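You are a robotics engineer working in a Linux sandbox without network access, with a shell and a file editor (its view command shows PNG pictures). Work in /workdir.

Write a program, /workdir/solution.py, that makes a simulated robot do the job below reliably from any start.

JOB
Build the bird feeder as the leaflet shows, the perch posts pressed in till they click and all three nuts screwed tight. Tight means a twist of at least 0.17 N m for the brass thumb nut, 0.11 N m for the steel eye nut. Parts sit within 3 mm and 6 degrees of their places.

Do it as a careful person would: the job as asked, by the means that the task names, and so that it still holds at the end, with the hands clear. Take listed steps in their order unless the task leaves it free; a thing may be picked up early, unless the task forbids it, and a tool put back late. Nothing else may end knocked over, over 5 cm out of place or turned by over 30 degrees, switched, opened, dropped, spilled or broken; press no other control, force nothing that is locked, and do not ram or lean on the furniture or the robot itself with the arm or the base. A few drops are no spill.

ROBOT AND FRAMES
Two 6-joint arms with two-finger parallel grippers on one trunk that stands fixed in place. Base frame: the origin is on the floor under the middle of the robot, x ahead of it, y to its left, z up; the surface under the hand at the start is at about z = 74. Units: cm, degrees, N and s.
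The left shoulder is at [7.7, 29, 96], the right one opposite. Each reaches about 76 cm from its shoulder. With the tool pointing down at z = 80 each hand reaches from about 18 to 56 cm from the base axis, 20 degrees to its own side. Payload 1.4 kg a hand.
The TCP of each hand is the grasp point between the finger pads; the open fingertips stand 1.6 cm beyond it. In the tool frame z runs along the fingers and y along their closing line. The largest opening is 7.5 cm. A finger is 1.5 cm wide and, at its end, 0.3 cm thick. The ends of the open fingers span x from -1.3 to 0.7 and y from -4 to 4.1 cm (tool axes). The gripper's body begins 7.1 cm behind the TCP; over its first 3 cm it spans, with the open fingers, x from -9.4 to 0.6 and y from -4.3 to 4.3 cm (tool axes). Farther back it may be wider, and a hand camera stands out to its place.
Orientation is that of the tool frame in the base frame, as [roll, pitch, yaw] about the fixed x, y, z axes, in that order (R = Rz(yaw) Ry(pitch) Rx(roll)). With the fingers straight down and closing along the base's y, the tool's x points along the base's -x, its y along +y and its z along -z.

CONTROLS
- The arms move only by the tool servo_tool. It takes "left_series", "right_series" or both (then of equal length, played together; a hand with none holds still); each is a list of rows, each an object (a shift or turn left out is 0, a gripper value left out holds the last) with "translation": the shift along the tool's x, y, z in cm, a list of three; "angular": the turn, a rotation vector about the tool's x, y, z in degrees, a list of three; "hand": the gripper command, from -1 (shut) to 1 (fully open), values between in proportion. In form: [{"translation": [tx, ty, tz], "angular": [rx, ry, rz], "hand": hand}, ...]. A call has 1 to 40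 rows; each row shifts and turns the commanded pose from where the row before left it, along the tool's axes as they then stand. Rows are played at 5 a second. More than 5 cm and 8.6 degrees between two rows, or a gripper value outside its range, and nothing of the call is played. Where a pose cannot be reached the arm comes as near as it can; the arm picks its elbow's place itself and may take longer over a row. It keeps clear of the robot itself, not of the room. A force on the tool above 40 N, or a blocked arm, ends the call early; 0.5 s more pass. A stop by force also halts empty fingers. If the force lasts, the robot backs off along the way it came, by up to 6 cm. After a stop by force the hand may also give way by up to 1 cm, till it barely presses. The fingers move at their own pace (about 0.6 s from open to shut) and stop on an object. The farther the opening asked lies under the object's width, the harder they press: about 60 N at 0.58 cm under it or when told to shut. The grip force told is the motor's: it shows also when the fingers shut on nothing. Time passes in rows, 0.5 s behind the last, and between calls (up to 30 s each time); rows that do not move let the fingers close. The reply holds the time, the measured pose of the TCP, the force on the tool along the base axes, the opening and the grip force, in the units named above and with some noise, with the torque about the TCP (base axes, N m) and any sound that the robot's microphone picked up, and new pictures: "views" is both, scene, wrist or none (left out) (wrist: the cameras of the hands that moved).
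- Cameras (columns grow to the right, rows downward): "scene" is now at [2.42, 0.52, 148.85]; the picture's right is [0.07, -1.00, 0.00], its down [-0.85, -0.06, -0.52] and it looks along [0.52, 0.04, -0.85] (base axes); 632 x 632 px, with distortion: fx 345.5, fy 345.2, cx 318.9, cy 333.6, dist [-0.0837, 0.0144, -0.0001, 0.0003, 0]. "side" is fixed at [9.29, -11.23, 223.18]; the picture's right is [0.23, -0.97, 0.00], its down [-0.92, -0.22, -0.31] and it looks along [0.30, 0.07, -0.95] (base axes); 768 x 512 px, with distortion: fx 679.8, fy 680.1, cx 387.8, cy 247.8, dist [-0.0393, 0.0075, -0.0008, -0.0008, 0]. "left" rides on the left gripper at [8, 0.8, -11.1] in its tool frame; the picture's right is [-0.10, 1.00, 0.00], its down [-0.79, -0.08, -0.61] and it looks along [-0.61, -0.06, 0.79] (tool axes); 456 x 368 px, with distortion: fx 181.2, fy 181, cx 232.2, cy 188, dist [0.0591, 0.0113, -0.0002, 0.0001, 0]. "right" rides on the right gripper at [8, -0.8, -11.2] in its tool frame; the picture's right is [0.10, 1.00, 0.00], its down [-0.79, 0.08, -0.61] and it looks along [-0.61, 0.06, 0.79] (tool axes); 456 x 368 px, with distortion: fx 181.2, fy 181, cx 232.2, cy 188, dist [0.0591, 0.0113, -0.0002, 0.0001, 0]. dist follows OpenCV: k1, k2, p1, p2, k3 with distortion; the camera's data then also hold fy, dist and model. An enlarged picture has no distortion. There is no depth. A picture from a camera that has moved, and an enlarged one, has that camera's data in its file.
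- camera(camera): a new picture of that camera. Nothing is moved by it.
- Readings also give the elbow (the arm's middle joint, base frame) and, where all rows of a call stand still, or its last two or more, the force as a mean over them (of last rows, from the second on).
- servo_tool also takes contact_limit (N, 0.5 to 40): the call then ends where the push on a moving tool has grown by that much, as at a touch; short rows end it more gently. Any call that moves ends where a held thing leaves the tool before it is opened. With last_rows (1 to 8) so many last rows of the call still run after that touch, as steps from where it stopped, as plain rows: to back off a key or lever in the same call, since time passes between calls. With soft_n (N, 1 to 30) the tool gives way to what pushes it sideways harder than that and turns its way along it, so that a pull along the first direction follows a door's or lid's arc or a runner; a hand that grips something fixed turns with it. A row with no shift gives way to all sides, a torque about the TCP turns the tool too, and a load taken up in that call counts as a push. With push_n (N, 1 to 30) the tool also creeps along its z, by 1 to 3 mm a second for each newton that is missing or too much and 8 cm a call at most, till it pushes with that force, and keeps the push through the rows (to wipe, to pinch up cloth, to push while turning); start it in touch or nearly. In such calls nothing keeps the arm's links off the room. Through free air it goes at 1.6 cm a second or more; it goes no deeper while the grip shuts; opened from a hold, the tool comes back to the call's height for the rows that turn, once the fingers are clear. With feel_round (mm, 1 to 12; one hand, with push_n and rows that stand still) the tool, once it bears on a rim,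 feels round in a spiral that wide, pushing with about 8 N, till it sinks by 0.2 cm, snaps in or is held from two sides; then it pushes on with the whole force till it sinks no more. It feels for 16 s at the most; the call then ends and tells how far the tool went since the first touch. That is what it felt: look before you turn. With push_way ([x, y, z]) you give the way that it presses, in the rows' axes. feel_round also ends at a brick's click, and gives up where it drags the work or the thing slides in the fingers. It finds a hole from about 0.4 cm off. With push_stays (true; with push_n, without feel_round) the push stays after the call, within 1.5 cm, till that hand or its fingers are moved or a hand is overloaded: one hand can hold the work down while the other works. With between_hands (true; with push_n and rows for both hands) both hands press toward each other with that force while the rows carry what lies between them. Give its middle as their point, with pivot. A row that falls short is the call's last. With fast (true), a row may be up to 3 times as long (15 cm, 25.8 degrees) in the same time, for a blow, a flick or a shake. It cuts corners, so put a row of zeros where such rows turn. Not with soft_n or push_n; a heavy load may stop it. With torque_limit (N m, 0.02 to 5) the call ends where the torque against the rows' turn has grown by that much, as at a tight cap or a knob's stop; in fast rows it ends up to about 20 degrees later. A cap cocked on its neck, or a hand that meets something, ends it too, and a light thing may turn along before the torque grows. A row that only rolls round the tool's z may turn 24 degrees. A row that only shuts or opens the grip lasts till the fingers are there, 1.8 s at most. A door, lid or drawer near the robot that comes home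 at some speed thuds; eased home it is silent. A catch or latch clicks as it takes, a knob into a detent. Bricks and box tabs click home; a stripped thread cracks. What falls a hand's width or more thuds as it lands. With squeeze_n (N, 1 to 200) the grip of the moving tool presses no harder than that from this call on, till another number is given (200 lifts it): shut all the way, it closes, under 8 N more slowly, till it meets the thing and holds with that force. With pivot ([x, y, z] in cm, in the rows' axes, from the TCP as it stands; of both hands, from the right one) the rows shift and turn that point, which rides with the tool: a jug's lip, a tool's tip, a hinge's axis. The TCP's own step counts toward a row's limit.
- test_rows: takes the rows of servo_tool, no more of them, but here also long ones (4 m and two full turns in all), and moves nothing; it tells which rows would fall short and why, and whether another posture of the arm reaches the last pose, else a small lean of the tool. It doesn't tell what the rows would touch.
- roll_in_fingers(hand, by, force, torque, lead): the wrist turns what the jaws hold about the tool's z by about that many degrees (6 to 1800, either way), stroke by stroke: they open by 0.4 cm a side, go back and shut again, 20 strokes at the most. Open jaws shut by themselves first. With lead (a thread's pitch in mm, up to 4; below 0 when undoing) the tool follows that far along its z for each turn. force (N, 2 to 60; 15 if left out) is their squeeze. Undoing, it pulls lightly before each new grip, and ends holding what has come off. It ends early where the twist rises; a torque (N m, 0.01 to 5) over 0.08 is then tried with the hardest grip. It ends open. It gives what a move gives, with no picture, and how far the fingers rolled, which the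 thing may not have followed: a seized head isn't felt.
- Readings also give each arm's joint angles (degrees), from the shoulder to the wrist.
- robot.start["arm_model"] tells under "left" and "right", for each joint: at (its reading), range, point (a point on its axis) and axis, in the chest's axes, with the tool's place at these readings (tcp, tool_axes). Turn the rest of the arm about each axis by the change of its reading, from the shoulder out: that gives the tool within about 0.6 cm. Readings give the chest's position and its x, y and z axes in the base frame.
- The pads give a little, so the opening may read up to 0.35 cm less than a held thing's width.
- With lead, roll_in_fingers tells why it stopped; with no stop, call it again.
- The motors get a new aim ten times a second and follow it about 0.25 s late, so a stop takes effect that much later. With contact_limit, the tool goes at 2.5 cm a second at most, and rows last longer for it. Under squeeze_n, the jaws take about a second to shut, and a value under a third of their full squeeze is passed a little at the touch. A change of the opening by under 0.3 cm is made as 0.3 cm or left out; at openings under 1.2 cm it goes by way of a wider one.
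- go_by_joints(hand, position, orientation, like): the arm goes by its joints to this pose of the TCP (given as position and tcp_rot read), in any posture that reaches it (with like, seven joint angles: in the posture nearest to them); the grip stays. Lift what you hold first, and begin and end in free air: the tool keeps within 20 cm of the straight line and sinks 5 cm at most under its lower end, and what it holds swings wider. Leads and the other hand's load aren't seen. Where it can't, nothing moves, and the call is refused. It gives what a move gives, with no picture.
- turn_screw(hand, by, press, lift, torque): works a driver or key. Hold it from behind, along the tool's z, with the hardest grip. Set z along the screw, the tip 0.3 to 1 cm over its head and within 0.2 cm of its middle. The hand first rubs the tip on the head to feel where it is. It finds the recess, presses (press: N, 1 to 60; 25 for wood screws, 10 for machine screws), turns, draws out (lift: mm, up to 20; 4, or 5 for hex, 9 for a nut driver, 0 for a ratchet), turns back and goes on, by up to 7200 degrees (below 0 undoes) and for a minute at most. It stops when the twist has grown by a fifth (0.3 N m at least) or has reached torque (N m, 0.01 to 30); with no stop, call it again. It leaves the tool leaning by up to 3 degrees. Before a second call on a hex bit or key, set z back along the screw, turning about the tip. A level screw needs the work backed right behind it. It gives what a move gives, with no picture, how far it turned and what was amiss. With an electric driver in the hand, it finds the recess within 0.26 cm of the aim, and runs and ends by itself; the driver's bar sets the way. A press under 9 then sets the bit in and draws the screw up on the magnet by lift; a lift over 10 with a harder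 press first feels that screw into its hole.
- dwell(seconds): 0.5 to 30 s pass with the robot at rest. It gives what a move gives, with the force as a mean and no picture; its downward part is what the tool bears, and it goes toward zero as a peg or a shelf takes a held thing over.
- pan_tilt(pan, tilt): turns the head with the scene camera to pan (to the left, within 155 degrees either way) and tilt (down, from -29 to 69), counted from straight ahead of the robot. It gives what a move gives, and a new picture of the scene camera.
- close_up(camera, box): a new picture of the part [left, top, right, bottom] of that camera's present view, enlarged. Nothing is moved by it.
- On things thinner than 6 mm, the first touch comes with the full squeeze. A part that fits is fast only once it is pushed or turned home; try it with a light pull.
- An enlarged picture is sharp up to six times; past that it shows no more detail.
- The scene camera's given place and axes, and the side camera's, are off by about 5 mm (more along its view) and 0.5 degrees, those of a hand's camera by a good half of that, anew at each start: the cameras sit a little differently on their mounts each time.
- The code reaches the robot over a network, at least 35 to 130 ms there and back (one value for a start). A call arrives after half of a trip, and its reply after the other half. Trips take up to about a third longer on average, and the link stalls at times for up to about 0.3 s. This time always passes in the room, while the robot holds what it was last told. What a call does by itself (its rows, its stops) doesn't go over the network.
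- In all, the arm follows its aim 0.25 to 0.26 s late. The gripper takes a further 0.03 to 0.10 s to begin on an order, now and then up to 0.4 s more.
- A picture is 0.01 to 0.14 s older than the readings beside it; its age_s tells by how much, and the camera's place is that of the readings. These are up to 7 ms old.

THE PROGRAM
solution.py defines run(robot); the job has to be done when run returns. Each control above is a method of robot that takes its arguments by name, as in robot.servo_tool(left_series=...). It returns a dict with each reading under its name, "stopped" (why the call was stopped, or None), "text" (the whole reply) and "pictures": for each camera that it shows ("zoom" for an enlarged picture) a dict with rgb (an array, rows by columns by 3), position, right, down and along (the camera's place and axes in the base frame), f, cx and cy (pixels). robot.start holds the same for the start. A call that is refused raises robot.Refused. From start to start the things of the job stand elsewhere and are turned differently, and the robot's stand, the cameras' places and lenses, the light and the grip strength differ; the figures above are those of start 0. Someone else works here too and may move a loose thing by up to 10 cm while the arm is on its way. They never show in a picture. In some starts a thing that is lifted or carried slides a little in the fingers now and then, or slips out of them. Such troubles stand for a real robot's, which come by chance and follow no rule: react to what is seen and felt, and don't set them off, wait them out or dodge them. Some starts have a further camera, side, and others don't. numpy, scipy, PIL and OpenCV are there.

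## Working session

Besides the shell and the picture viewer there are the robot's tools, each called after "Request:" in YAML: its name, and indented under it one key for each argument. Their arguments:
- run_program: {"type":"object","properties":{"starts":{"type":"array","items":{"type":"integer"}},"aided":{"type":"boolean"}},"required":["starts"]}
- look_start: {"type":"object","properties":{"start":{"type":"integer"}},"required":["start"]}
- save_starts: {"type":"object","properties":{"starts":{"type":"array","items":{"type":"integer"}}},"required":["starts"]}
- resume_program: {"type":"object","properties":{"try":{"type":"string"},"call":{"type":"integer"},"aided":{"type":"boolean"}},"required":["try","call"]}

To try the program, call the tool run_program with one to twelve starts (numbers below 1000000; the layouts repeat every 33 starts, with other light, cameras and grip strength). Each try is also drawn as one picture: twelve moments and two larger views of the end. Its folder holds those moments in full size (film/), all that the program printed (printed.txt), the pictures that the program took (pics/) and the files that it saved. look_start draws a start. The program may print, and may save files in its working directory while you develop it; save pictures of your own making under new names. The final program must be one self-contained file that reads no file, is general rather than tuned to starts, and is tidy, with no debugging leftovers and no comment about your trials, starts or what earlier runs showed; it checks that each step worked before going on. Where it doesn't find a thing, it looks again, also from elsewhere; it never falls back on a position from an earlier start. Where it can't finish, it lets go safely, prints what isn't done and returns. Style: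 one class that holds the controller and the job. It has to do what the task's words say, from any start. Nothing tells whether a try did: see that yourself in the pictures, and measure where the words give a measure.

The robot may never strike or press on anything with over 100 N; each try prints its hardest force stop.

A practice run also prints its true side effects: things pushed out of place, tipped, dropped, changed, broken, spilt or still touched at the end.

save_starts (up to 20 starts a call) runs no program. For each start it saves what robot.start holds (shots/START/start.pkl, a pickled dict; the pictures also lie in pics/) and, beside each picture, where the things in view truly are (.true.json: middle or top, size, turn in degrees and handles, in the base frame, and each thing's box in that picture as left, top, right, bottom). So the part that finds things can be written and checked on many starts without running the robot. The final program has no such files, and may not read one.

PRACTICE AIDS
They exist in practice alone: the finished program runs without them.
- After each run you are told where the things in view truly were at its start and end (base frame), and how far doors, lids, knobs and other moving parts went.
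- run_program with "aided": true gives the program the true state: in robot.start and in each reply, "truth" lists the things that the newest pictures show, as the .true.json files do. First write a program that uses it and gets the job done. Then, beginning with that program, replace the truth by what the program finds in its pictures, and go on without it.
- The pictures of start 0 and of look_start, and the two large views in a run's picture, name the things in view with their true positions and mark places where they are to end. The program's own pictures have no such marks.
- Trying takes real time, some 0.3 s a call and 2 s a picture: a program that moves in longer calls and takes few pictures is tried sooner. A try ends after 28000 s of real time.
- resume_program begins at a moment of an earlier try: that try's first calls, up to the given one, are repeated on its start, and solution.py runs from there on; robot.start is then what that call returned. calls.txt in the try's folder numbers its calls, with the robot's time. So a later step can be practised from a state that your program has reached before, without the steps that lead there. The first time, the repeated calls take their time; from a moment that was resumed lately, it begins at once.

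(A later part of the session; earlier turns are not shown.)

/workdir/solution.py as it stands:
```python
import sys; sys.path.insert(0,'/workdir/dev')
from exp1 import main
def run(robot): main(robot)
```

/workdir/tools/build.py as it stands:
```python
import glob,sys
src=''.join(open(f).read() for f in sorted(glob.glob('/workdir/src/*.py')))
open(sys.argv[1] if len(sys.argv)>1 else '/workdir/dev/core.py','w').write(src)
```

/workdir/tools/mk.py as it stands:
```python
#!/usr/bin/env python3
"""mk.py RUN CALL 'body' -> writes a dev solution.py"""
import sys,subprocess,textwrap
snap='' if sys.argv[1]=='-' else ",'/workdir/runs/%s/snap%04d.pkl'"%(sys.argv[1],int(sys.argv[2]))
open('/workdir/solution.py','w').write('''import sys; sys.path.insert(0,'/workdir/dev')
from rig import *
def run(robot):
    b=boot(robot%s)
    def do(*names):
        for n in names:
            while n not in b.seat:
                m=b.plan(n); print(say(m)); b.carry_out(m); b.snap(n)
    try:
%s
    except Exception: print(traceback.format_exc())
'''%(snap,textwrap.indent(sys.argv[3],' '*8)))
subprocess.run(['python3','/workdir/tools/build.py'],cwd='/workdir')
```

```bash
cd /workdir; cat src/60_room.py src/70_job.py; cat tmp/dry.py
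```

```text
    # ------------------------------------------------------------ making room

    def loose_parts(self, sort=None):
        return [n for n in self.things if kind(n) in PLACES and n not in self.seat and sort in (None, kind(n))]

    def lanes(self, name, ways):
        """For some ways to drag the floor or the rack: what lies in each lane, and what it costs to clear it."""
        outline = self.footprint(name, self.pose(name))[:, 0]
        blockers, costs = [[] for _ in ways], np.zeros(len(ways))
        for other in [n for n in self.things if self.parent[n] is None and n != name]:
            footprint = self.footprint(other, self.pose(other))[:, 0]
            needed = min(1.2, gaps_between(outline, footprint)[0] - 0.15)
            for k in np.flatnonzero(gaps_between(outline, footprint, ways[:, :2]) < needed):
                blockers[k].append(other)
                costs[k] += dict(holder=3.5, roof=4, end=4, floor=np.inf, rack=np.inf, leaflet=np.inf).get(kind(other), 2)
        for k, way in enumerate(ways):
            if min(cv2.pointPolygonTest(self.table, (float(x), float(y)), True) for x, y in outline + way[:2]) < -3.5:
                costs[k] = np.inf
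        return blockers, costs

    def handle(self, name, way):
        """The best hold to drag the floor or the rack by: on itself, or on a part that stands in it."""
        best, middle = None, self.pose(name)[:3, 3]
        for part in [n for n in self.group(name) if kind(n) in (name, 'pan', 'end', 'pane')]:
            bottom = middle[2] + (HOLLOW[name] if part == name else self.shape(name)['size'][2])
            G, widths, costs = grasps(part, [ground_under(self.pose(part), bottom)])
            lever = np.abs(np.cross((self.pose(part) @ G)[:, :3, 3] - middle, unit(way))[:, 2])
            move = self.best_hold(part, (G, widths, costs + 0.2 * lever), self.obstacles([name] * (part == name)), True, way)
            if move and (not best or move['cost'] < best['cost']):
                best = move
        return best

    def drag(self, name, way, blockers=()):
        """Slides the floor or the rack over the table, once the things in its lane are out of the way."""
        goal, outline = self.pose(name)[:3, 3] + way, self.footprint(name, self.pose(name))
        lane = cv2.convexHull(np.vstack([outline, outline + np.float32(way[:2])]))
        for other in blockers:
            self.set_aside(other, [lane])
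        move = self.handle(name, way)
        self.note('drag', name, way, move and (move['name'], move['hand'], move['cost']))
        if not move:
            raise Trouble(f'there is no hold on the {name}')
        hand = move['hand']
        self.close_on(move)
        for _ in range(12):
            left, before = (goal - self.pose(name)[:3, 3]) * [1, 1, 0], self.pose(hand)[:3, 3]
            if np.linalg.norm(left) < 0.8:
                break
            stopped = self.slide(hand, left * min(1, 4 / np.linalg.norm(left)), 0.8)
            self.value[name] = shift(*(self.pose(hand)[:3, 3] - before) * [1, 1, 0]) @ self.value[name]
            self.loosen(name, 0.3 * self.slack(name))
            self.follow(name)
            self.note('dragged', self.pose(name)[:3, 3], heading(self.pose(name)[:2, 0]), self.reply[hand + '_force'])
            self.insist(stopped)
            if np.linalg.norm((goal - self.pose(name)[:3, 3])[:2]) > np.linalg.norm(left) - 0.3:
                break
        self.glide(hand, self.pose(hand))
        self.grip(hand, max(move['opening'], 1.25))
        self.lift(hand)
        self.follow(name)

    def set_aside(self, name, lanes=()):
        """Moves a loose thing to a free spot on the table, off some lanes."""
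        hand = self.parent[name] if self.parent[name] in SIDE else None
        if name == 'holder':
            self.home.setdefault(name, self.pose(name))
        for rest in rests(name)[1::-1] if kind(name) in ('post', 'eye') else rests(name)[:1]:
            goal = self.table_goal(name, rest, False, lanes)
            target = hand and self.destination(hand, goal)
            if target is not None:
                return self.put_down(hand, target)
            move = not hand and self.move_to(name, goal)
            if move:
                return self.carry_out(move)
        raise Trouble(f'there is no place to put {name}')

    def ease(self, stand, ways, trouble, rate):
        """Drags the floor or the rack along the way that lessens trouble() most, if one is worth its
        length (at some rate) and the clearing of its lane.  True if it did."""
        self.follow(stand)
        T, (blockers, costs) = self.value[stand], self.lanes(stand, ways)
        costs += 1.5 + rate * np.linalg.norm(ways, axis=1)
        least, best = trouble(), None
        for k in np.argsort(costs):
            if costs[k] < least - 5 * rate:
                self.value[stand] = shift(*ways[k]) @ T
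                cost = costs[k] + trouble()
                self.value[stand] = T
                if cost < least - 2 * rate and self.handle(stand, ways[k]):
                    least, best = cost, k
        if best is not None:
            self.home.update({stand: T} if stand == 'rack' and stand not in self.home else {})
            self.drag(stand, ways[best], blockers[best])
        return best is not None

    def centre_floor(self):
        """Slides the floor to where both hands reach all of it."""
        def awkward():
            x, y = self.pose('floor')[:2, 3]
            return 0.9 * max(x - 41, 0) + 0.25 * max(abs(y) - 4, 0)

        self.ease('floor', box(range(0, -30, -1), range(-13, 14, 2), (0,)), awkward, 0.03)

    def bring_floor_in_reach(self, name):
        """Slides the floor if the hands can hardly put a part into it where it stands."""
        if self.placing_cost(name) > 5.5:
            self.ease('floor', box((0, 3, -3, -6, -9, -13, -17, -21), (0, 4, -4, 8, -8), (0,))[1:], lambda: 2 * min(self.placing_cost(name), 20), 0.2)

    def make_way(self, name):
        """Shifts what keeps the hands from a part: a loose thing beside it, or else the rack."""
        def trouble():
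            move = self.move_to(name, self.fitting_goal(name), 9) if kind(name) == 'pane' else self.can_take(name)
            return move['cost'] if move else np.inf

        outline = self.footprint(name, self.pose(name))
        for other in [n for n in self.loose_parts() + ['holder'] if n in self.things and n != name and self.parent[n] is None]:
            if gaps_between(outline[:, 0], self.footprint(other, self.pose(other))[:, 0])[0] < 10 and kind(name) != 'pane' \
                    and not self.can_take(name) and self.can_take(name, [other]) and self.can_take(other):
                return self.set_aside(other, [cv2.convexHull(np.vstack([outline + np.float32(p) for p in circle(6, corners=8)]))])
        ways = box((0, -1.5, -3, -5, -7.5, -10, -13, -16, -19), (0, 3, -3, 6, -6, 10, -10), (0,))[1:]
        near_rack = 'rack' in self.things and gaps_between(outline[:, 0], self.footprint('rack', self.pose('rack'))[:, 0])[0] < 14
        if not (near_rack and self.ease('rack', ways, trouble, 0.25)):
            raise Trouble(f'{name} is out of reach')

    def fetch_from_behind(self):
        """Brings forward the parts that the feeder would bar the hands from, once it stands tall."""
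        tall = [solid for sort in ('end', 'roof') for T in PLACES[sort].poses for solid in self.solids_at(sort, self.pose('floor') @ T)]
        gone = self.loose_parts('end') + self.loose_parts('pane')
        for name in [n for n in self.loose_parts() if n not in gone]:
            later = self.can_take(name, gone, tall)
            if not later or later['cost'] > 3:
                now = self.can_take(name)
                if now and (not later or later['cost'] > now['cost'] + 2):
                    self.set_aside(name)

    def put_back(self):
        """Returns the rack and the holder to where they stood."""
        for name in sorted(self.home, reverse=True):
            way = (self.home[name] - self.pose(name))[:3, 3] * [1, 1, 0]
            if np.linalg.norm(way) < 3.7 and apart(self.home[name], self.nearest_alike(name, self.pose(name), self.home[name]))[1] < 15:
                continue
            if name == 'rack':
                ways = np.array([way - short * unit(way) for short in (0, 1.5, 3)])
                k = next((k for k in range(3) if self.handle(name, ways[k])), 0)
                self.drag(name, ways[k], self.lanes(name, ways)[0][k] and ['holder'])
            else:
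                spots = [shift(x, y) @ self.home[name] @ T for x in (0, -1, -2) for y in (0, 1.5, -1.5) for T in alike(name)]
                room = self.room_map([name], blind=False)
                move = self.move_to(name, self.resting_goal(spots, [apart(T, self.home[name])[0] - 3 * min(self.room_at(room, name, T), 1) for T in spots]))
                if not move:
                    raise Trouble('the holder cannot be put back')
                self.carry_out(move)

    # ------------------------------------------------------------ the job

    def begin(self):
        """Parks the arms and finds the things from the head."""
        self.insist(self.play({h: self.joint_way(h, [PARK]) for h in SIDE}))
        self.lens['scene'] = self.call('pan_tilt', pan=0, tilt=58)['pictures']['scene']
        self.enter('scene', camera_pose(self.lens['scene']), spread((0.5, 0.5, 0.9), 0.5))
        for _ in range(3):
            picture = self.survey()
            self.learn_table(picture)
            self.search(picture, THINGS)
            self.note('survey', picture)
            if 'floor' in self.things:
                return self.learn_extent(picture)
        raise Trouble('the floor is not to be seen')

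    def learn_hands(self):
        """Lets each hand look at the table, which tells the errors of its readings."""
        for hand, s in SIDE.items():
            self.travel(hand, shift(30, 22 * s, 96) @ turn(2, -25 * s) @ turn(1, 165), 7.5)
            self.look_around(hand)
            self.learn_fingers(hand)
            self.look_around(hand)
            self.park(hand)

    def install(self, sort):
        """Takes one more part of a kind into the feeder, if need be by way of the table."""
        for hand in [h for h in SIDE if self.held(h)]:
            target = self.destination(hand, self.fitting_goal(self.held(hand)))
            if target is None:
                raise Trouble(f'{self.held(hand)} sits badly in the fingers')
            return self.fit_in(hand, target)
        if not self.loose_parts(sort):
            self.hunt([n for n in THINGS if kind(n) == sort and n not in self.seat])
        names = sorted(self.loose_parts(sort), key=lambda n: (self.parent[n] != 'floor', self.pose(n)[0, 3] * (-1 if sort == 'pane' else 1)))
        self.bring_floor_in_reach(names[0])
        for _ in range(7):
            move = next(filter(None, map(self.plan, names[:1] if sort == 'pane' else names)), None)
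            self.note('move', move)
            if not move:
                self.make_way(names[0])
                continue
            self.carry_out(move)
            if move['goal']['fits']:
                return
            names = [move['name']]
        raise Trouble(f'{names[0]} cannot be brought to its place')

    def fasten(self, name):
        if name in self.seat:
            (self.press_post if kind(name) == 'post' else self.tighten)(name)

    def get_clear(self, hand):
        """After a setback: frees a hand from what it touches, and keeps in it only what is safely held."""
        name = self.held(hand)
        if name and self.has_slipped(hand):
            self.forget(name)
        elif name and kind(name) in NUTS and min(self.offsets(name, T)[0] + self.offsets(name, T)[1][0] for T in self.free_places(name)) < 0.8:
            self.let_go(hand, 'floor')
        if not self.held(hand) and self.reply[hand + '_finger_force'] > 5:
            self.grip(hand, min(self.width[hand] + 1.2, 7.5))
        if np.abs(self.angles[hand] - PARK).max() > 3:
            self.lift_out(hand)

    def recover(self, keep):
        """Puts things in order after a setback.  A part that is held is put down, unless `keep` is its kind."""
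        for hand in SIDE:
            self.get_clear(hand)
        self.take_stock()
        for name in filter(None, map(self.held, SIDE)):
            if kind(name) != keep:
                self.set_aside(name)

    def persist(self, task, *arguments, tries=8):
        """Does a task; after each setback it recovers and tries again."""
        for self.setbacks in range(tries):
            try:
                if self.setbacks:
                    again = task == self.install and (self.setbacks % 2 or arguments == ('pane',))
                    self.recover(arguments[0] if again else None)
                task(*arguments)
                self.note('snap', task.__name__, arguments)
                return
            except (Trouble, ArithmeticError, LookupError, ValueError, cv2.error) as trouble:
                self.note('setback', trouble)
                last = trouble
        raise Trouble(last)

    def attempt(self, task, *arguments):
        """Does a task that the feeder can do without; if it fails, only puts things in order."""
        try:
            self.persist(task, *arguments, tries=4)
        except Trouble as trouble:
            print('Left undone:', trouble)
            self.persist(self.recover, None)

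    def assemble(self):
        """Goes through the leaflet's steps, leaving out what is done."""
        for sort in PLACES:
            if self.free_places(sort) and sort in ('post', 'end'):
                self.attempt(self.centre_floor if sort == 'post' else self.fetch_from_behind)
            for _ in range(2 * len(PLACES[sort].poses)):
                for name in [n for n in self.seat if kind(n) == sort and sort in FASTENED and n not in self.fast]:
                    self.persist(self.fasten, name)
                if self.free_places(sort):
                    self.persist(self.install, sort)
            if sort == 'thumb' and 'eye' not in self.fast:    # the second nut may have eased the first
                self.persist(self.fasten, next(n for n in self.seat if kind(n) == sort))

    def undone(self):
        """What is still missing of the job, in words."""
        missing = [f'{len(self.free_places(sort))} x {sort} not fitted' for sort in PLACES if self.free_places(sort)]
        return missing + [f'{n} not fastened' for n in self.seat if kind(n) in FASTENED and n not in self.fast]

    def wind_up(self):
        """Sets down what is held and takes both hands away, as far as that can be done."""
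        for hand in SIDE:
            with contextlib.suppress(Trouble):
                self.get_clear(hand)
                if self.held(hand):
                    self.set_aside(self.held(hand))
            with contextlib.suppress(Trouble):
                self.park(hand)

    def build(self):
        try:
            self.begin()
            self.persist(self.learn_hands)
            for _ in range(2):
                if self.undone():
                    self.assemble()
                    self.persist(self.take_stock)
        except Trouble as trouble:
            print('Stopped:', trouble)
        self.wind_up()
        if self.home:
            with contextlib.suppress(Trouble):
                self.attempt(self.put_back)
            self.wind_up()
        print('Not done: ' + '; '.join(self.undone()) if self.undone() else 'The bird feeder is built.')


def run(robot):
    FeederBuilder(robot).build()
"""kinematic dry run: no pictures"""
import sys; args=sys.argv[1:]; sys.argv=sys.argv[:1]; __name__='x'
exec(open('/workdir/tmp/plan1.py').read())
from rig import say
import traceback
class KR:
    class Refused(Exception): pass
    def __init__(s,b): s.b=b; s.T={h:links(h,PARK)[-1] for h in SIDE}; s.w={h:7.5 for h in SIDE}; s.t=0; s.n=0; s.turned=0; s.pz=0
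    def rep(s,stopped=None,text=''):
        r=dict(stopped=stopped,text=text,t=s.t)
        for h in SIDE:
            r.update({h+'_position':s.T[h][:3,3].tolist(),h+'_tcp_rot':Rotation.from_matrix(s.T[h][:3,:3]).as_euler('xyz',degrees=True),h+'_width':s.w[h],h+'_force':[0,0,0],h+'_ft_torque':[0,0,0],h+'_finger_force':0,h+'_joint angles':[0]*7})
        return r
    def go_by_joints(s,**a): return s.rep()
    def servo_tool(s,**a):
        s.n+=1; text=''; st=None; caller=[f.name for f in traceback.extract_stack()]
        for h in SIDE:
            R=a.get(h+'_series',[]); s.t+=0.2*len(R)+0.6*bool(R)
            for r in R:
                k=3 if a.get('fast') else 1
                if np.linalg.norm(r['translation'])>5*k or np.linalg.norm(r['angular'])>8.6*k or not np.isfinite(r['translation']+r['angular']).all(): raise s.Refused('row %s in %s'%(r,caller[-6:]))
                if 'torque_limit' in a and 'tighten' in caller:
                    s.turned+=abs(r['angular'][2])
                    if s.turned>2000: st='the torque grew'; break
                s.T[h]=s.T[h]@step(np.r_[r['translation'],np.array(r['angular'])*DEG])
                if joint_room(joint_angles(h,s.T[h]))<-6: print('   BEYOND',caller[-6:],joint_angles(h,s.T[h]))
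                if 'hand' in r: s.w[h]=3.75*(r['hand']+1) if r['hand']>-1 else s.b.ew
        if 'press_post' in caller and 'close_on' not in caller: text='heard: snap'
        if 'start_nut' in caller: s.turned=0
        return s.rep(st,text)
class Sim(FeederBuilder):
    def out(s,*w): print('  %4.0fs sim %4.0f'%(time.time()-s.t0,s.robot.t),*w,flush=True)
    def note(s,*w):
        if w[0]=='setback': s.out('SETBACK',w[1],[(f.name) for f in traceback.extract_tb(w[1].__traceback__)[1:]] if isinstance(w[1],Trouble) else traceback.format_exc())
        if w[0]=='move' and V: s.out(str(say(w[1])).split(' to ')[0])
        if w[0] in('drag','stroke'): s.out(*w)
    def inspect(s,c,n,*a,**k): s.pics+=1; return True
    def sight(s,*a): s.pics+=1; return True
    def look_around(s,h): s.pics+=1
    def take_stock(s):
        for h in SIDE: s.park(h)
    def hunt(s,names):
        n=names[0]; t=time.time(); P,bl=s.table_points(); v=s.viewpoints(P); s.out('hunt',n,len(P),bl.sum(),len(v),max(x[2][bl].sum() for x in v),'%.1fs'%(time.time()-t)); s.things.append(n); s.seated(n,s.free_places(n)[0],spread(.1,1)); s.fast.add(n); raise StopIteration
    def install(s,sort):
        try: FeederBuilder.install(s,sort)
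        except StopIteration: pass
    def route(s,h,a,g,w,o,l,m):
        t=time.time(); r=FeederBuilder.route(s,h,a,g,w,o,l,m); t=time.time()-t
        if t>1.5: s.out('route %.1fs'%t,m,r is not None,h,np.round(a),np.round(g),s.held(h),[f.name for f in traceback.extract_stack()][-6:-2])
        return r
    def close_on(s,m): s.ew=m['width']-0.05; FeederBuilder.close_on(s,m)
V=args[0]=='v'
for st in map(int,args[V:]):
    b=load(st); b.__class__=Sim; b.t0=time.time(); b.seat={n:b.value[n] for n in b.things if kind(n)=='rod'}; b.robot=KR(b); b.pics=0
    b.call('go_by_joints'); b.command=dict(b.reading)
    b.table=cv2.convexHull(np.vstack([b.footprint(n,b.pose(n)) for n in b.things]+[np.float32([[[max(b.pose('leaflet')[0,3]-46,20),y]] for y in(-36,36)])]))
    print('START',st,np.round(b.pose('floor')[:2,3]))
    b.begin=lambda:None; b.learn_hands=lambda:None
    b.build(); b.out('calls',b.robot.n,'pics',b.pics)
```

```bash
cd /workdir; (timeout 560 python3 tmp/dry.py 0 2 > tmp/dry0.txt 2>&1 &) ; timeout 560 python3 tmp/dry.py 6 8 > tmp/dry1.txt 2>&1; cat tmp/dry0.txt tmp/dry1.txt | cut -c1-250
```

```text
START 0 [53. 11.]
     4s sim   78 drag floor [-13.  -1.   0.] ('pan 1', 'left', np.float64(3.6146095827301687))
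    16s sim  258 drag rack [-1.5 -3.   0. ] ('pane 2', 'right', np.float64(0.6720699026087487))
    33s sim  705 stroke left 0 117.5
    34s sim  815 stroke left -10 102.5
    35s sim  910 stroke left 0 117.5
    39s sim  977 stroke left 0 117.5
The bird feeder is built.
    39s sim 1074 calls 565 pics 520
START 2 [42. 15.]
     2s sim   58 drag floor [-2. -5.  0.] ('pan 2', 'left', np.float64(3.3409688303972245))
    16s sim  264 drag rack [-1.5 -3.   0. ] ('pane 2', 'right', np.float64(0.691309225297844))
    29s sim  617 hunt bar 1375 159 633 33 1.7s
    30s sim  646 stroke left 0 117.5
    33s sim  770 stroke left -10 95.0
    34s sim  855 stroke left 0 117.5
    38s sim  928 stroke left 0 117.5
The bird feeder is built.
    39s sim 1025 calls 541 pics 495
START 6 [53.  3.]
     6s sim  107 drag floor [-12.   1.   0.] ('pan 2', 'left', np.float64(3.5344606793307713))
    25s sim  528 route 1.9s 2.8 False right [ 44.  22.  99.  36. 110.  40.] [ 12.  51.  68.  61.  90. -78.] None ['close_on', 'close_on', 'hover', 'travel']
    27s sim  528 route 2.0s 2.2 False right [ 44.  22.  99.  36. 110.  40.] [ 12.  51.  68.  61.  90. -78.] None ['close_on', 'close_on', 'hover', 'travel']
    28s sim  560 drag rack [-10.   0.   0.] ('rack', 'right', np.float64(5.161278463374959))
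    33s sim  710 stroke left 0 117.5
    34s sim  822 stroke right -10 100.0
    34s sim  911 stroke left 0 117.5
    38s sim  985 stroke left -10 90.0
    38s sim 1082 drag rack [10.01 -0.    0.  ] ('rack', 'right', np.float64(4.4437373546757))
The bird feeder is built.
    39s sim 1122 calls 583 pics 531
START 8 [43.  4.]
    29s sim  639 stroke right -10 92.5
    33s sim  787 stroke left 0 115.0
    33s sim  867 stroke right -10 92.5
    38s sim  950 stroke left -20 75.0
The bird feeder is built.
    39s sim 1087 calls 577 pics 514
```

```bash
cd /workdir; python3 tools/mk.py - 0 "b.build()"; cat solution.py
```

```text
import sys; sys.path.insert(0,'/workdir/dev')
from rig import *
def run(robot):
    b=boot(robot)
    def do(*names):
        for n in names:
            while n not in b.seat:
                m=b.plan(n); print(say(m)); b.carry_out(m); b.snap(n)
    try:
        b.build()
    except Exception: print(traceback.format_exc())
```

Request:
run_program:
  starts: [8,6,10,11]

```text
start 8: the program ran to its end; ended at 1339 s after 1218 calls; force stops 0; side effects: none; picture: runs/029_start8/film.png
truly, at the start (base frame, cm): feeder floor middle [42.5, 3.3, 82.5], turned -92.0 degrees; seed wedge middle [28.0, 10.3, 75.8], turned -86.0 degrees; steel seed pan middle [28.4, -21.2, 74.9], turned -83.0 degrees; blue water cup middle [62.6, -37.9, 75.5], turned -53.0 degrees; perch rail middle [33.9, 35.2, 74.5], turned -88.0 degrees; hopper end middle [51.8, -17.8, 80.8], turned -91.0 degrees; clear hopper pane middle [48.9, -28.4, 78.4], turned -91.0 degrees; steel seed pan middle [47.9, -48.7, 74.9], turned -139.0 degrees; blue water cup middle [35.8, -30.5, 75.5], turned 6.0 degrees; perch rail middle [38.7, 34.5, 74.5],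 turned -90.0 degrees; hopper end middle [51.5, -39.0, 80.8], turned 89.0 degrees; clear hopper pane middle [54.5, -28.5, 78.4], turned -91.0 degrees; green feeder roof middle [53.0, 30.3, 76.7], turned -171.0 degrees; hanger bar middle [26.4, 31.6, 74.8], turned -103.0 degrees; green perch post middle [29.8, -36.0, 74.8], turned 13.0 degrees; green perch post middle [28.0, -1.5, 74.8], turned 91.0 degrees
truly, at the end (base frame, cm): feeder floor middle [43.0, 3.3, 82.5], turned -93.0 degrees; seed wedge middle [43.0, 3.3, 76.8], turned -94.0 degrees; steel seed pan middle [38.2, 3.5, 75.9], turned -93.0 degrees; blue water cup middle [43.6, 15.0, 76.5], turned 81.0 degrees; perch rail middle [34.8, 3.7, 78.3], turned -93.0 degrees; hopper end middle [43.3, 10.6, 81.2], turned -93.0 degrees; clear hopper pane middle [46.3, 3.1, 81.8], turned -93.0 degrees; steel seed pan middle [47.9, 3.0, 75.9], turned -93.0 degrees; blue water cup middle [42.4, -8.4, 76.5], turned -115.0 degrees; perch rail middle [51.2, 2.8, 78.3], turned 87.0 degrees; hopper end middle [42.6, -4.1, 81.2], turned 87.0 degrees; clear hopper pane middle [39.6, 3.4, 81.8], turned -93.0 degrees; green feeder roof middle [43.0, 3.4, 86.5], turned 87.0 degrees; hanger bar middle [43.0, 3.4, 90.1], turned 87.0 degrees; green perch post middle [35.3, 13.7, 77.1], turned -149.0 degrees; green perch post middle [34.3, -6.3, 77.1], turned -150.0 degrees

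start 6: the program ran to its end; ended at 690 s after 599 calls; force stops 0; side effects: gr feeder floor is still touched; gr seed pan0 is still touched; picture: runs/029_start6/film.png
truly, at the start (base frame, cm): feeder floor middle [53.0, 3.0, 82.5], turned -90.0 degrees; seed wedge middle [38.7, 15.2, 75.8], turned -76.0 degrees; steel seed pan middle [37.1, -5.8, 74.9], turned -90.0 degrees; blue water cup middle [37.2, -42.9, 75.5], turned 157.0 degrees; perch rail middle [43.7, 34.8, 74.5], turned 88.0 degrees; hopper end middle [64.8, -18.3, 80.8], turned -88.0 degrees; clear hopper pane middle [62.4, -29.0, 78.4], turned -88.0 degrees; steel seed pan middle [34.5, -23.1, 74.9], turned -92.0 degrees; blue water cup middle [44.4, -31.3, 75.5], turned 157.0 degrees; perch rail middle [54.8, 31.9, 74.5], turned -83.0 degrees; hopper end middle [65.6, -39.5, 80.8], turned 92.0 degrees; clear hopper pane middle [68.0, -28.8, 78.4], turned -88.0 degrees; green feeder roof middle [71.7, 40.8, 76.7], turned -20.0 degrees; hanger bar middle [36.6, 41.5, 74.8], turned 100.0 degrees; green perch post middle [45.1, -16.5, 74.8], turned 32.0 degrees; green perch post middle [56.0, -49.1, 74.8], turned 111.0 degrees
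truly, at the end (base frame, cm): feeder floor middle [52.4, 6.7, 82.5], turned -88.0 degrees; seed wedge middle [52.3, 6.7, 76.8], turned 92.0 degrees; steel seed pan middle [57.3, 6.8, 76.5], turned 93.0 degrees; blue water cup middle [37.2, -42.9, 75.5], turned 157.0 degrees; perch rail middle [43.7, 34.8, 74.5], turned 88.0 degrees; hopper end middle [64.8, -18.3, 80.8], turned -88.0 degrees; clear hopper pane middle [62.4, -29.0, 78.4], turned -88.0 degrees; steel seed pan middle [47.5, 6.6, 75.9], turned -89.0 degrees; blue water cup middle [44.4, -31.3, 75.5], turned 157.0 degrees; perch rail middle [51.4, 34.4, 74.5], turned 80.0 degrees; hopper end middle [65.6, -39.5, 80.8], turned 92.0 degrees; clear hopper pane middle [68.0, -28.8, 78.4], turned -88.0 degrees; green feeder roof middle [71.7, 40.8, 76.7], turned -20.0 degrees; hanger bar middle [38.4, 41.3, 74.8], turned 100.0 degrees; green perch post middle [45.1, -16.5, 74.8], turned 32.0 degrees; green perch post middle [56.0, -49.1, 74.8], turned 111.0 degrees

start 10: the program ran to its end; ended at 959 s after 869 calls; force stops 4, the hardest at 53 N; side effects: none; picture: runs/029_start10/film.png
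truly, at the start (base frame, cm): feeder floor middle [42.4, 1.5, 82.5], turned -94.0 degrees; seed wedge middle [25.8, 10.8, 75.8], turned 83.0 degrees; steel seed pan middle [23.5, -3.4, 74.9], turned -100.0 degrees; blue water cup middle [37.9, -51.8, 75.5], turned 124.0 degrees; perch rail middle [30.2, 39.1, 74.5], turned -89.0 degrees; hopper end middle [47.6, -17.9, 80.8], turned -93.0 degrees; clear hopper pane middle [44.2, -28.3, 78.4], turned -93.0 degrees; steel seed pan middle [27.2, -19.1, 74.9], turned -82.0 degrees; blue water cup middle [28.6, -33.0, 75.5], turned -75.0 degrees; perch rail middle [34.0, 35.3, 74.5], turned -89.0 degrees; hopper end middle [46.3, -39.1, 80.8], turned 87.0 degrees; clear hopper pane middle [49.7, -28.7, 78.4], turned -93.0 degrees; green feeder roof middle [49.6, 40.3, 76.7], turned 160.0 degrees; hanger bar middle [24.0, 34.8, 74.8], turned -97.0 degrees; green perch post middle [36.4, -36.3, 74.8], turned 90.0 degrees; green perch post middle [20.1, -34.7, 74.8], turned -177.0 degrees
truly, at the end (base frame, cm): feeder floor middle [42.3, 1.6, 82.5], turned -94.0 degrees; seed wedge middle [42.3, 1.6, 76.8], turned 86.0 degrees; steel seed pan middle [47.1, 1.2, 75.9], turned -95.0 degrees; blue water cup middle [37.9, -51.8, 75.5], turned 124.0 degrees; perch rail middle [30.2, 39.1, 74.5], turned -89.0 degrees; hopper end middle [47.6, -17.9, 80.8], turned -93.0 degrees; clear hopper pane middle [44.2, -28.3, 78.4], turned -93.0 degrees; steel seed pan middle [37.4, 1.8, 75.9], turned -94.0 degrees; blue water cup middle [28.6, -33.0, 75.5], turned -75.0 degrees; perch rail middle [34.0, 35.3, 74.5], turned -89.0 degrees; hopper end middle [46.3, -39.1, 80.8], turned 87.0 degrees; clear hopper pane middle [49.7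, -28.7, 78.4], turned -93.0 degrees; green feeder roof middle [49.6, 40.3, 76.7], turned 160.0 degrees; hanger bar middle [24.0, 34.8, 74.8], turned -97.0 degrees; green perch post middle [49.8, -8.9, 77.1], turned -142.0 degrees; green perch post middle [33.4, -7.8, 77.1], turned 142.0 degrees

start 11: the program ran to its end; ended at 1474 s after 1339 calls; force stops 3, the hardest at 40 N; side effects: gr eye is still touched; picture: runs/029_start11/film.png
truly, at the start (base frame, cm): feeder floor middle [43.9, -1.1, 82.5], turned -94.0 degrees; seed wedge middle [27.4, 14.7, 75.8], turned 86.0 degrees; steel seed pan middle [28.1, -8.6, 74.9], turned -94.0 degrees; blue water cup middle [33.1, -35.7, 75.5], turned -2.0 degrees; perch rail middle [33.5, 29.5, 74.5], turned -90.0 degrees; hopper end middle [54.2, -22.3, 80.8], turned -87.0 degrees; clear hopper pane middle [51.9, -33.0, 78.4], turned -87.0 degrees; steel seed pan middle [27.1, -24.0, 74.9], turned 52.0 degrees; blue water cup middle [31.3, -43.4, 75.5], turned 160.0 degrees; perch rail middle [47.8, 25.4, 74.5], turned -22.0 degrees; hopper end middle [55.3, -43.5, 80.8], turned 93.0 degrees; clear hopper pane middle [57.5, -32.8, 78.4], turned -87.0 degrees; green feeder roof middle [44.0, 45.0, 76.7], turned -92.0 degrees; hanger bar middle [27.7, 36.1, 74.8], turned -105.0 degrees; green perch post middle [46.2, -53.7, 74.8], turned 43.0 degrees; green perch post middle [43.9, -47.8, 74.8], turned 141.0 degrees
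truly, at the end (base frame, cm): feeder floor middle [41.3, 0.2, 82.5], turned -94.0 degrees; seed wedge middle [41.3, 0.1, 76.8], turned 86.0 degrees; steel seed pan middle [36.3, 0.4, 75.9], turned -94.0 degrees; blue water cup middle [42.0, 12.0, 76.5], turned -80.0 degrees; perch rail middle [33.1, 0.7, 78.3], turned 86.0 degrees; hopper end middle [41.8, 7.5, 81.2], turned -94.0 degrees; clear hopper pane middle [44.7, 0.0, 81.8], turned 86.0 degrees; steel seed pan middle [46.2, 0.0, 75.9], turned 86.0 degrees; blue water cup middle [40.5, -11.6, 76.5], turned -173.0 degrees; perch rail middle [49.4, -0.3, 78.3], turned -94.0 degrees; hopper end middle [40.8, -7.2, 81.2], turned 86.0 degrees; clear hopper pane middle [38.0, 0.3, 81.8], turned 86.0 degrees; green feeder roof middle [41.3, 0.2, 86.5], turned 86.0 degrees; hanger bar middle [41.3, 0.1, 90.1], turned 86.0 degrees; green perch post middle [33.7, 10.7, 77.1], turned 69.0 degrees; green perch post middle [50.1, 9.6, 77.1], turned 53.0 degrees
```

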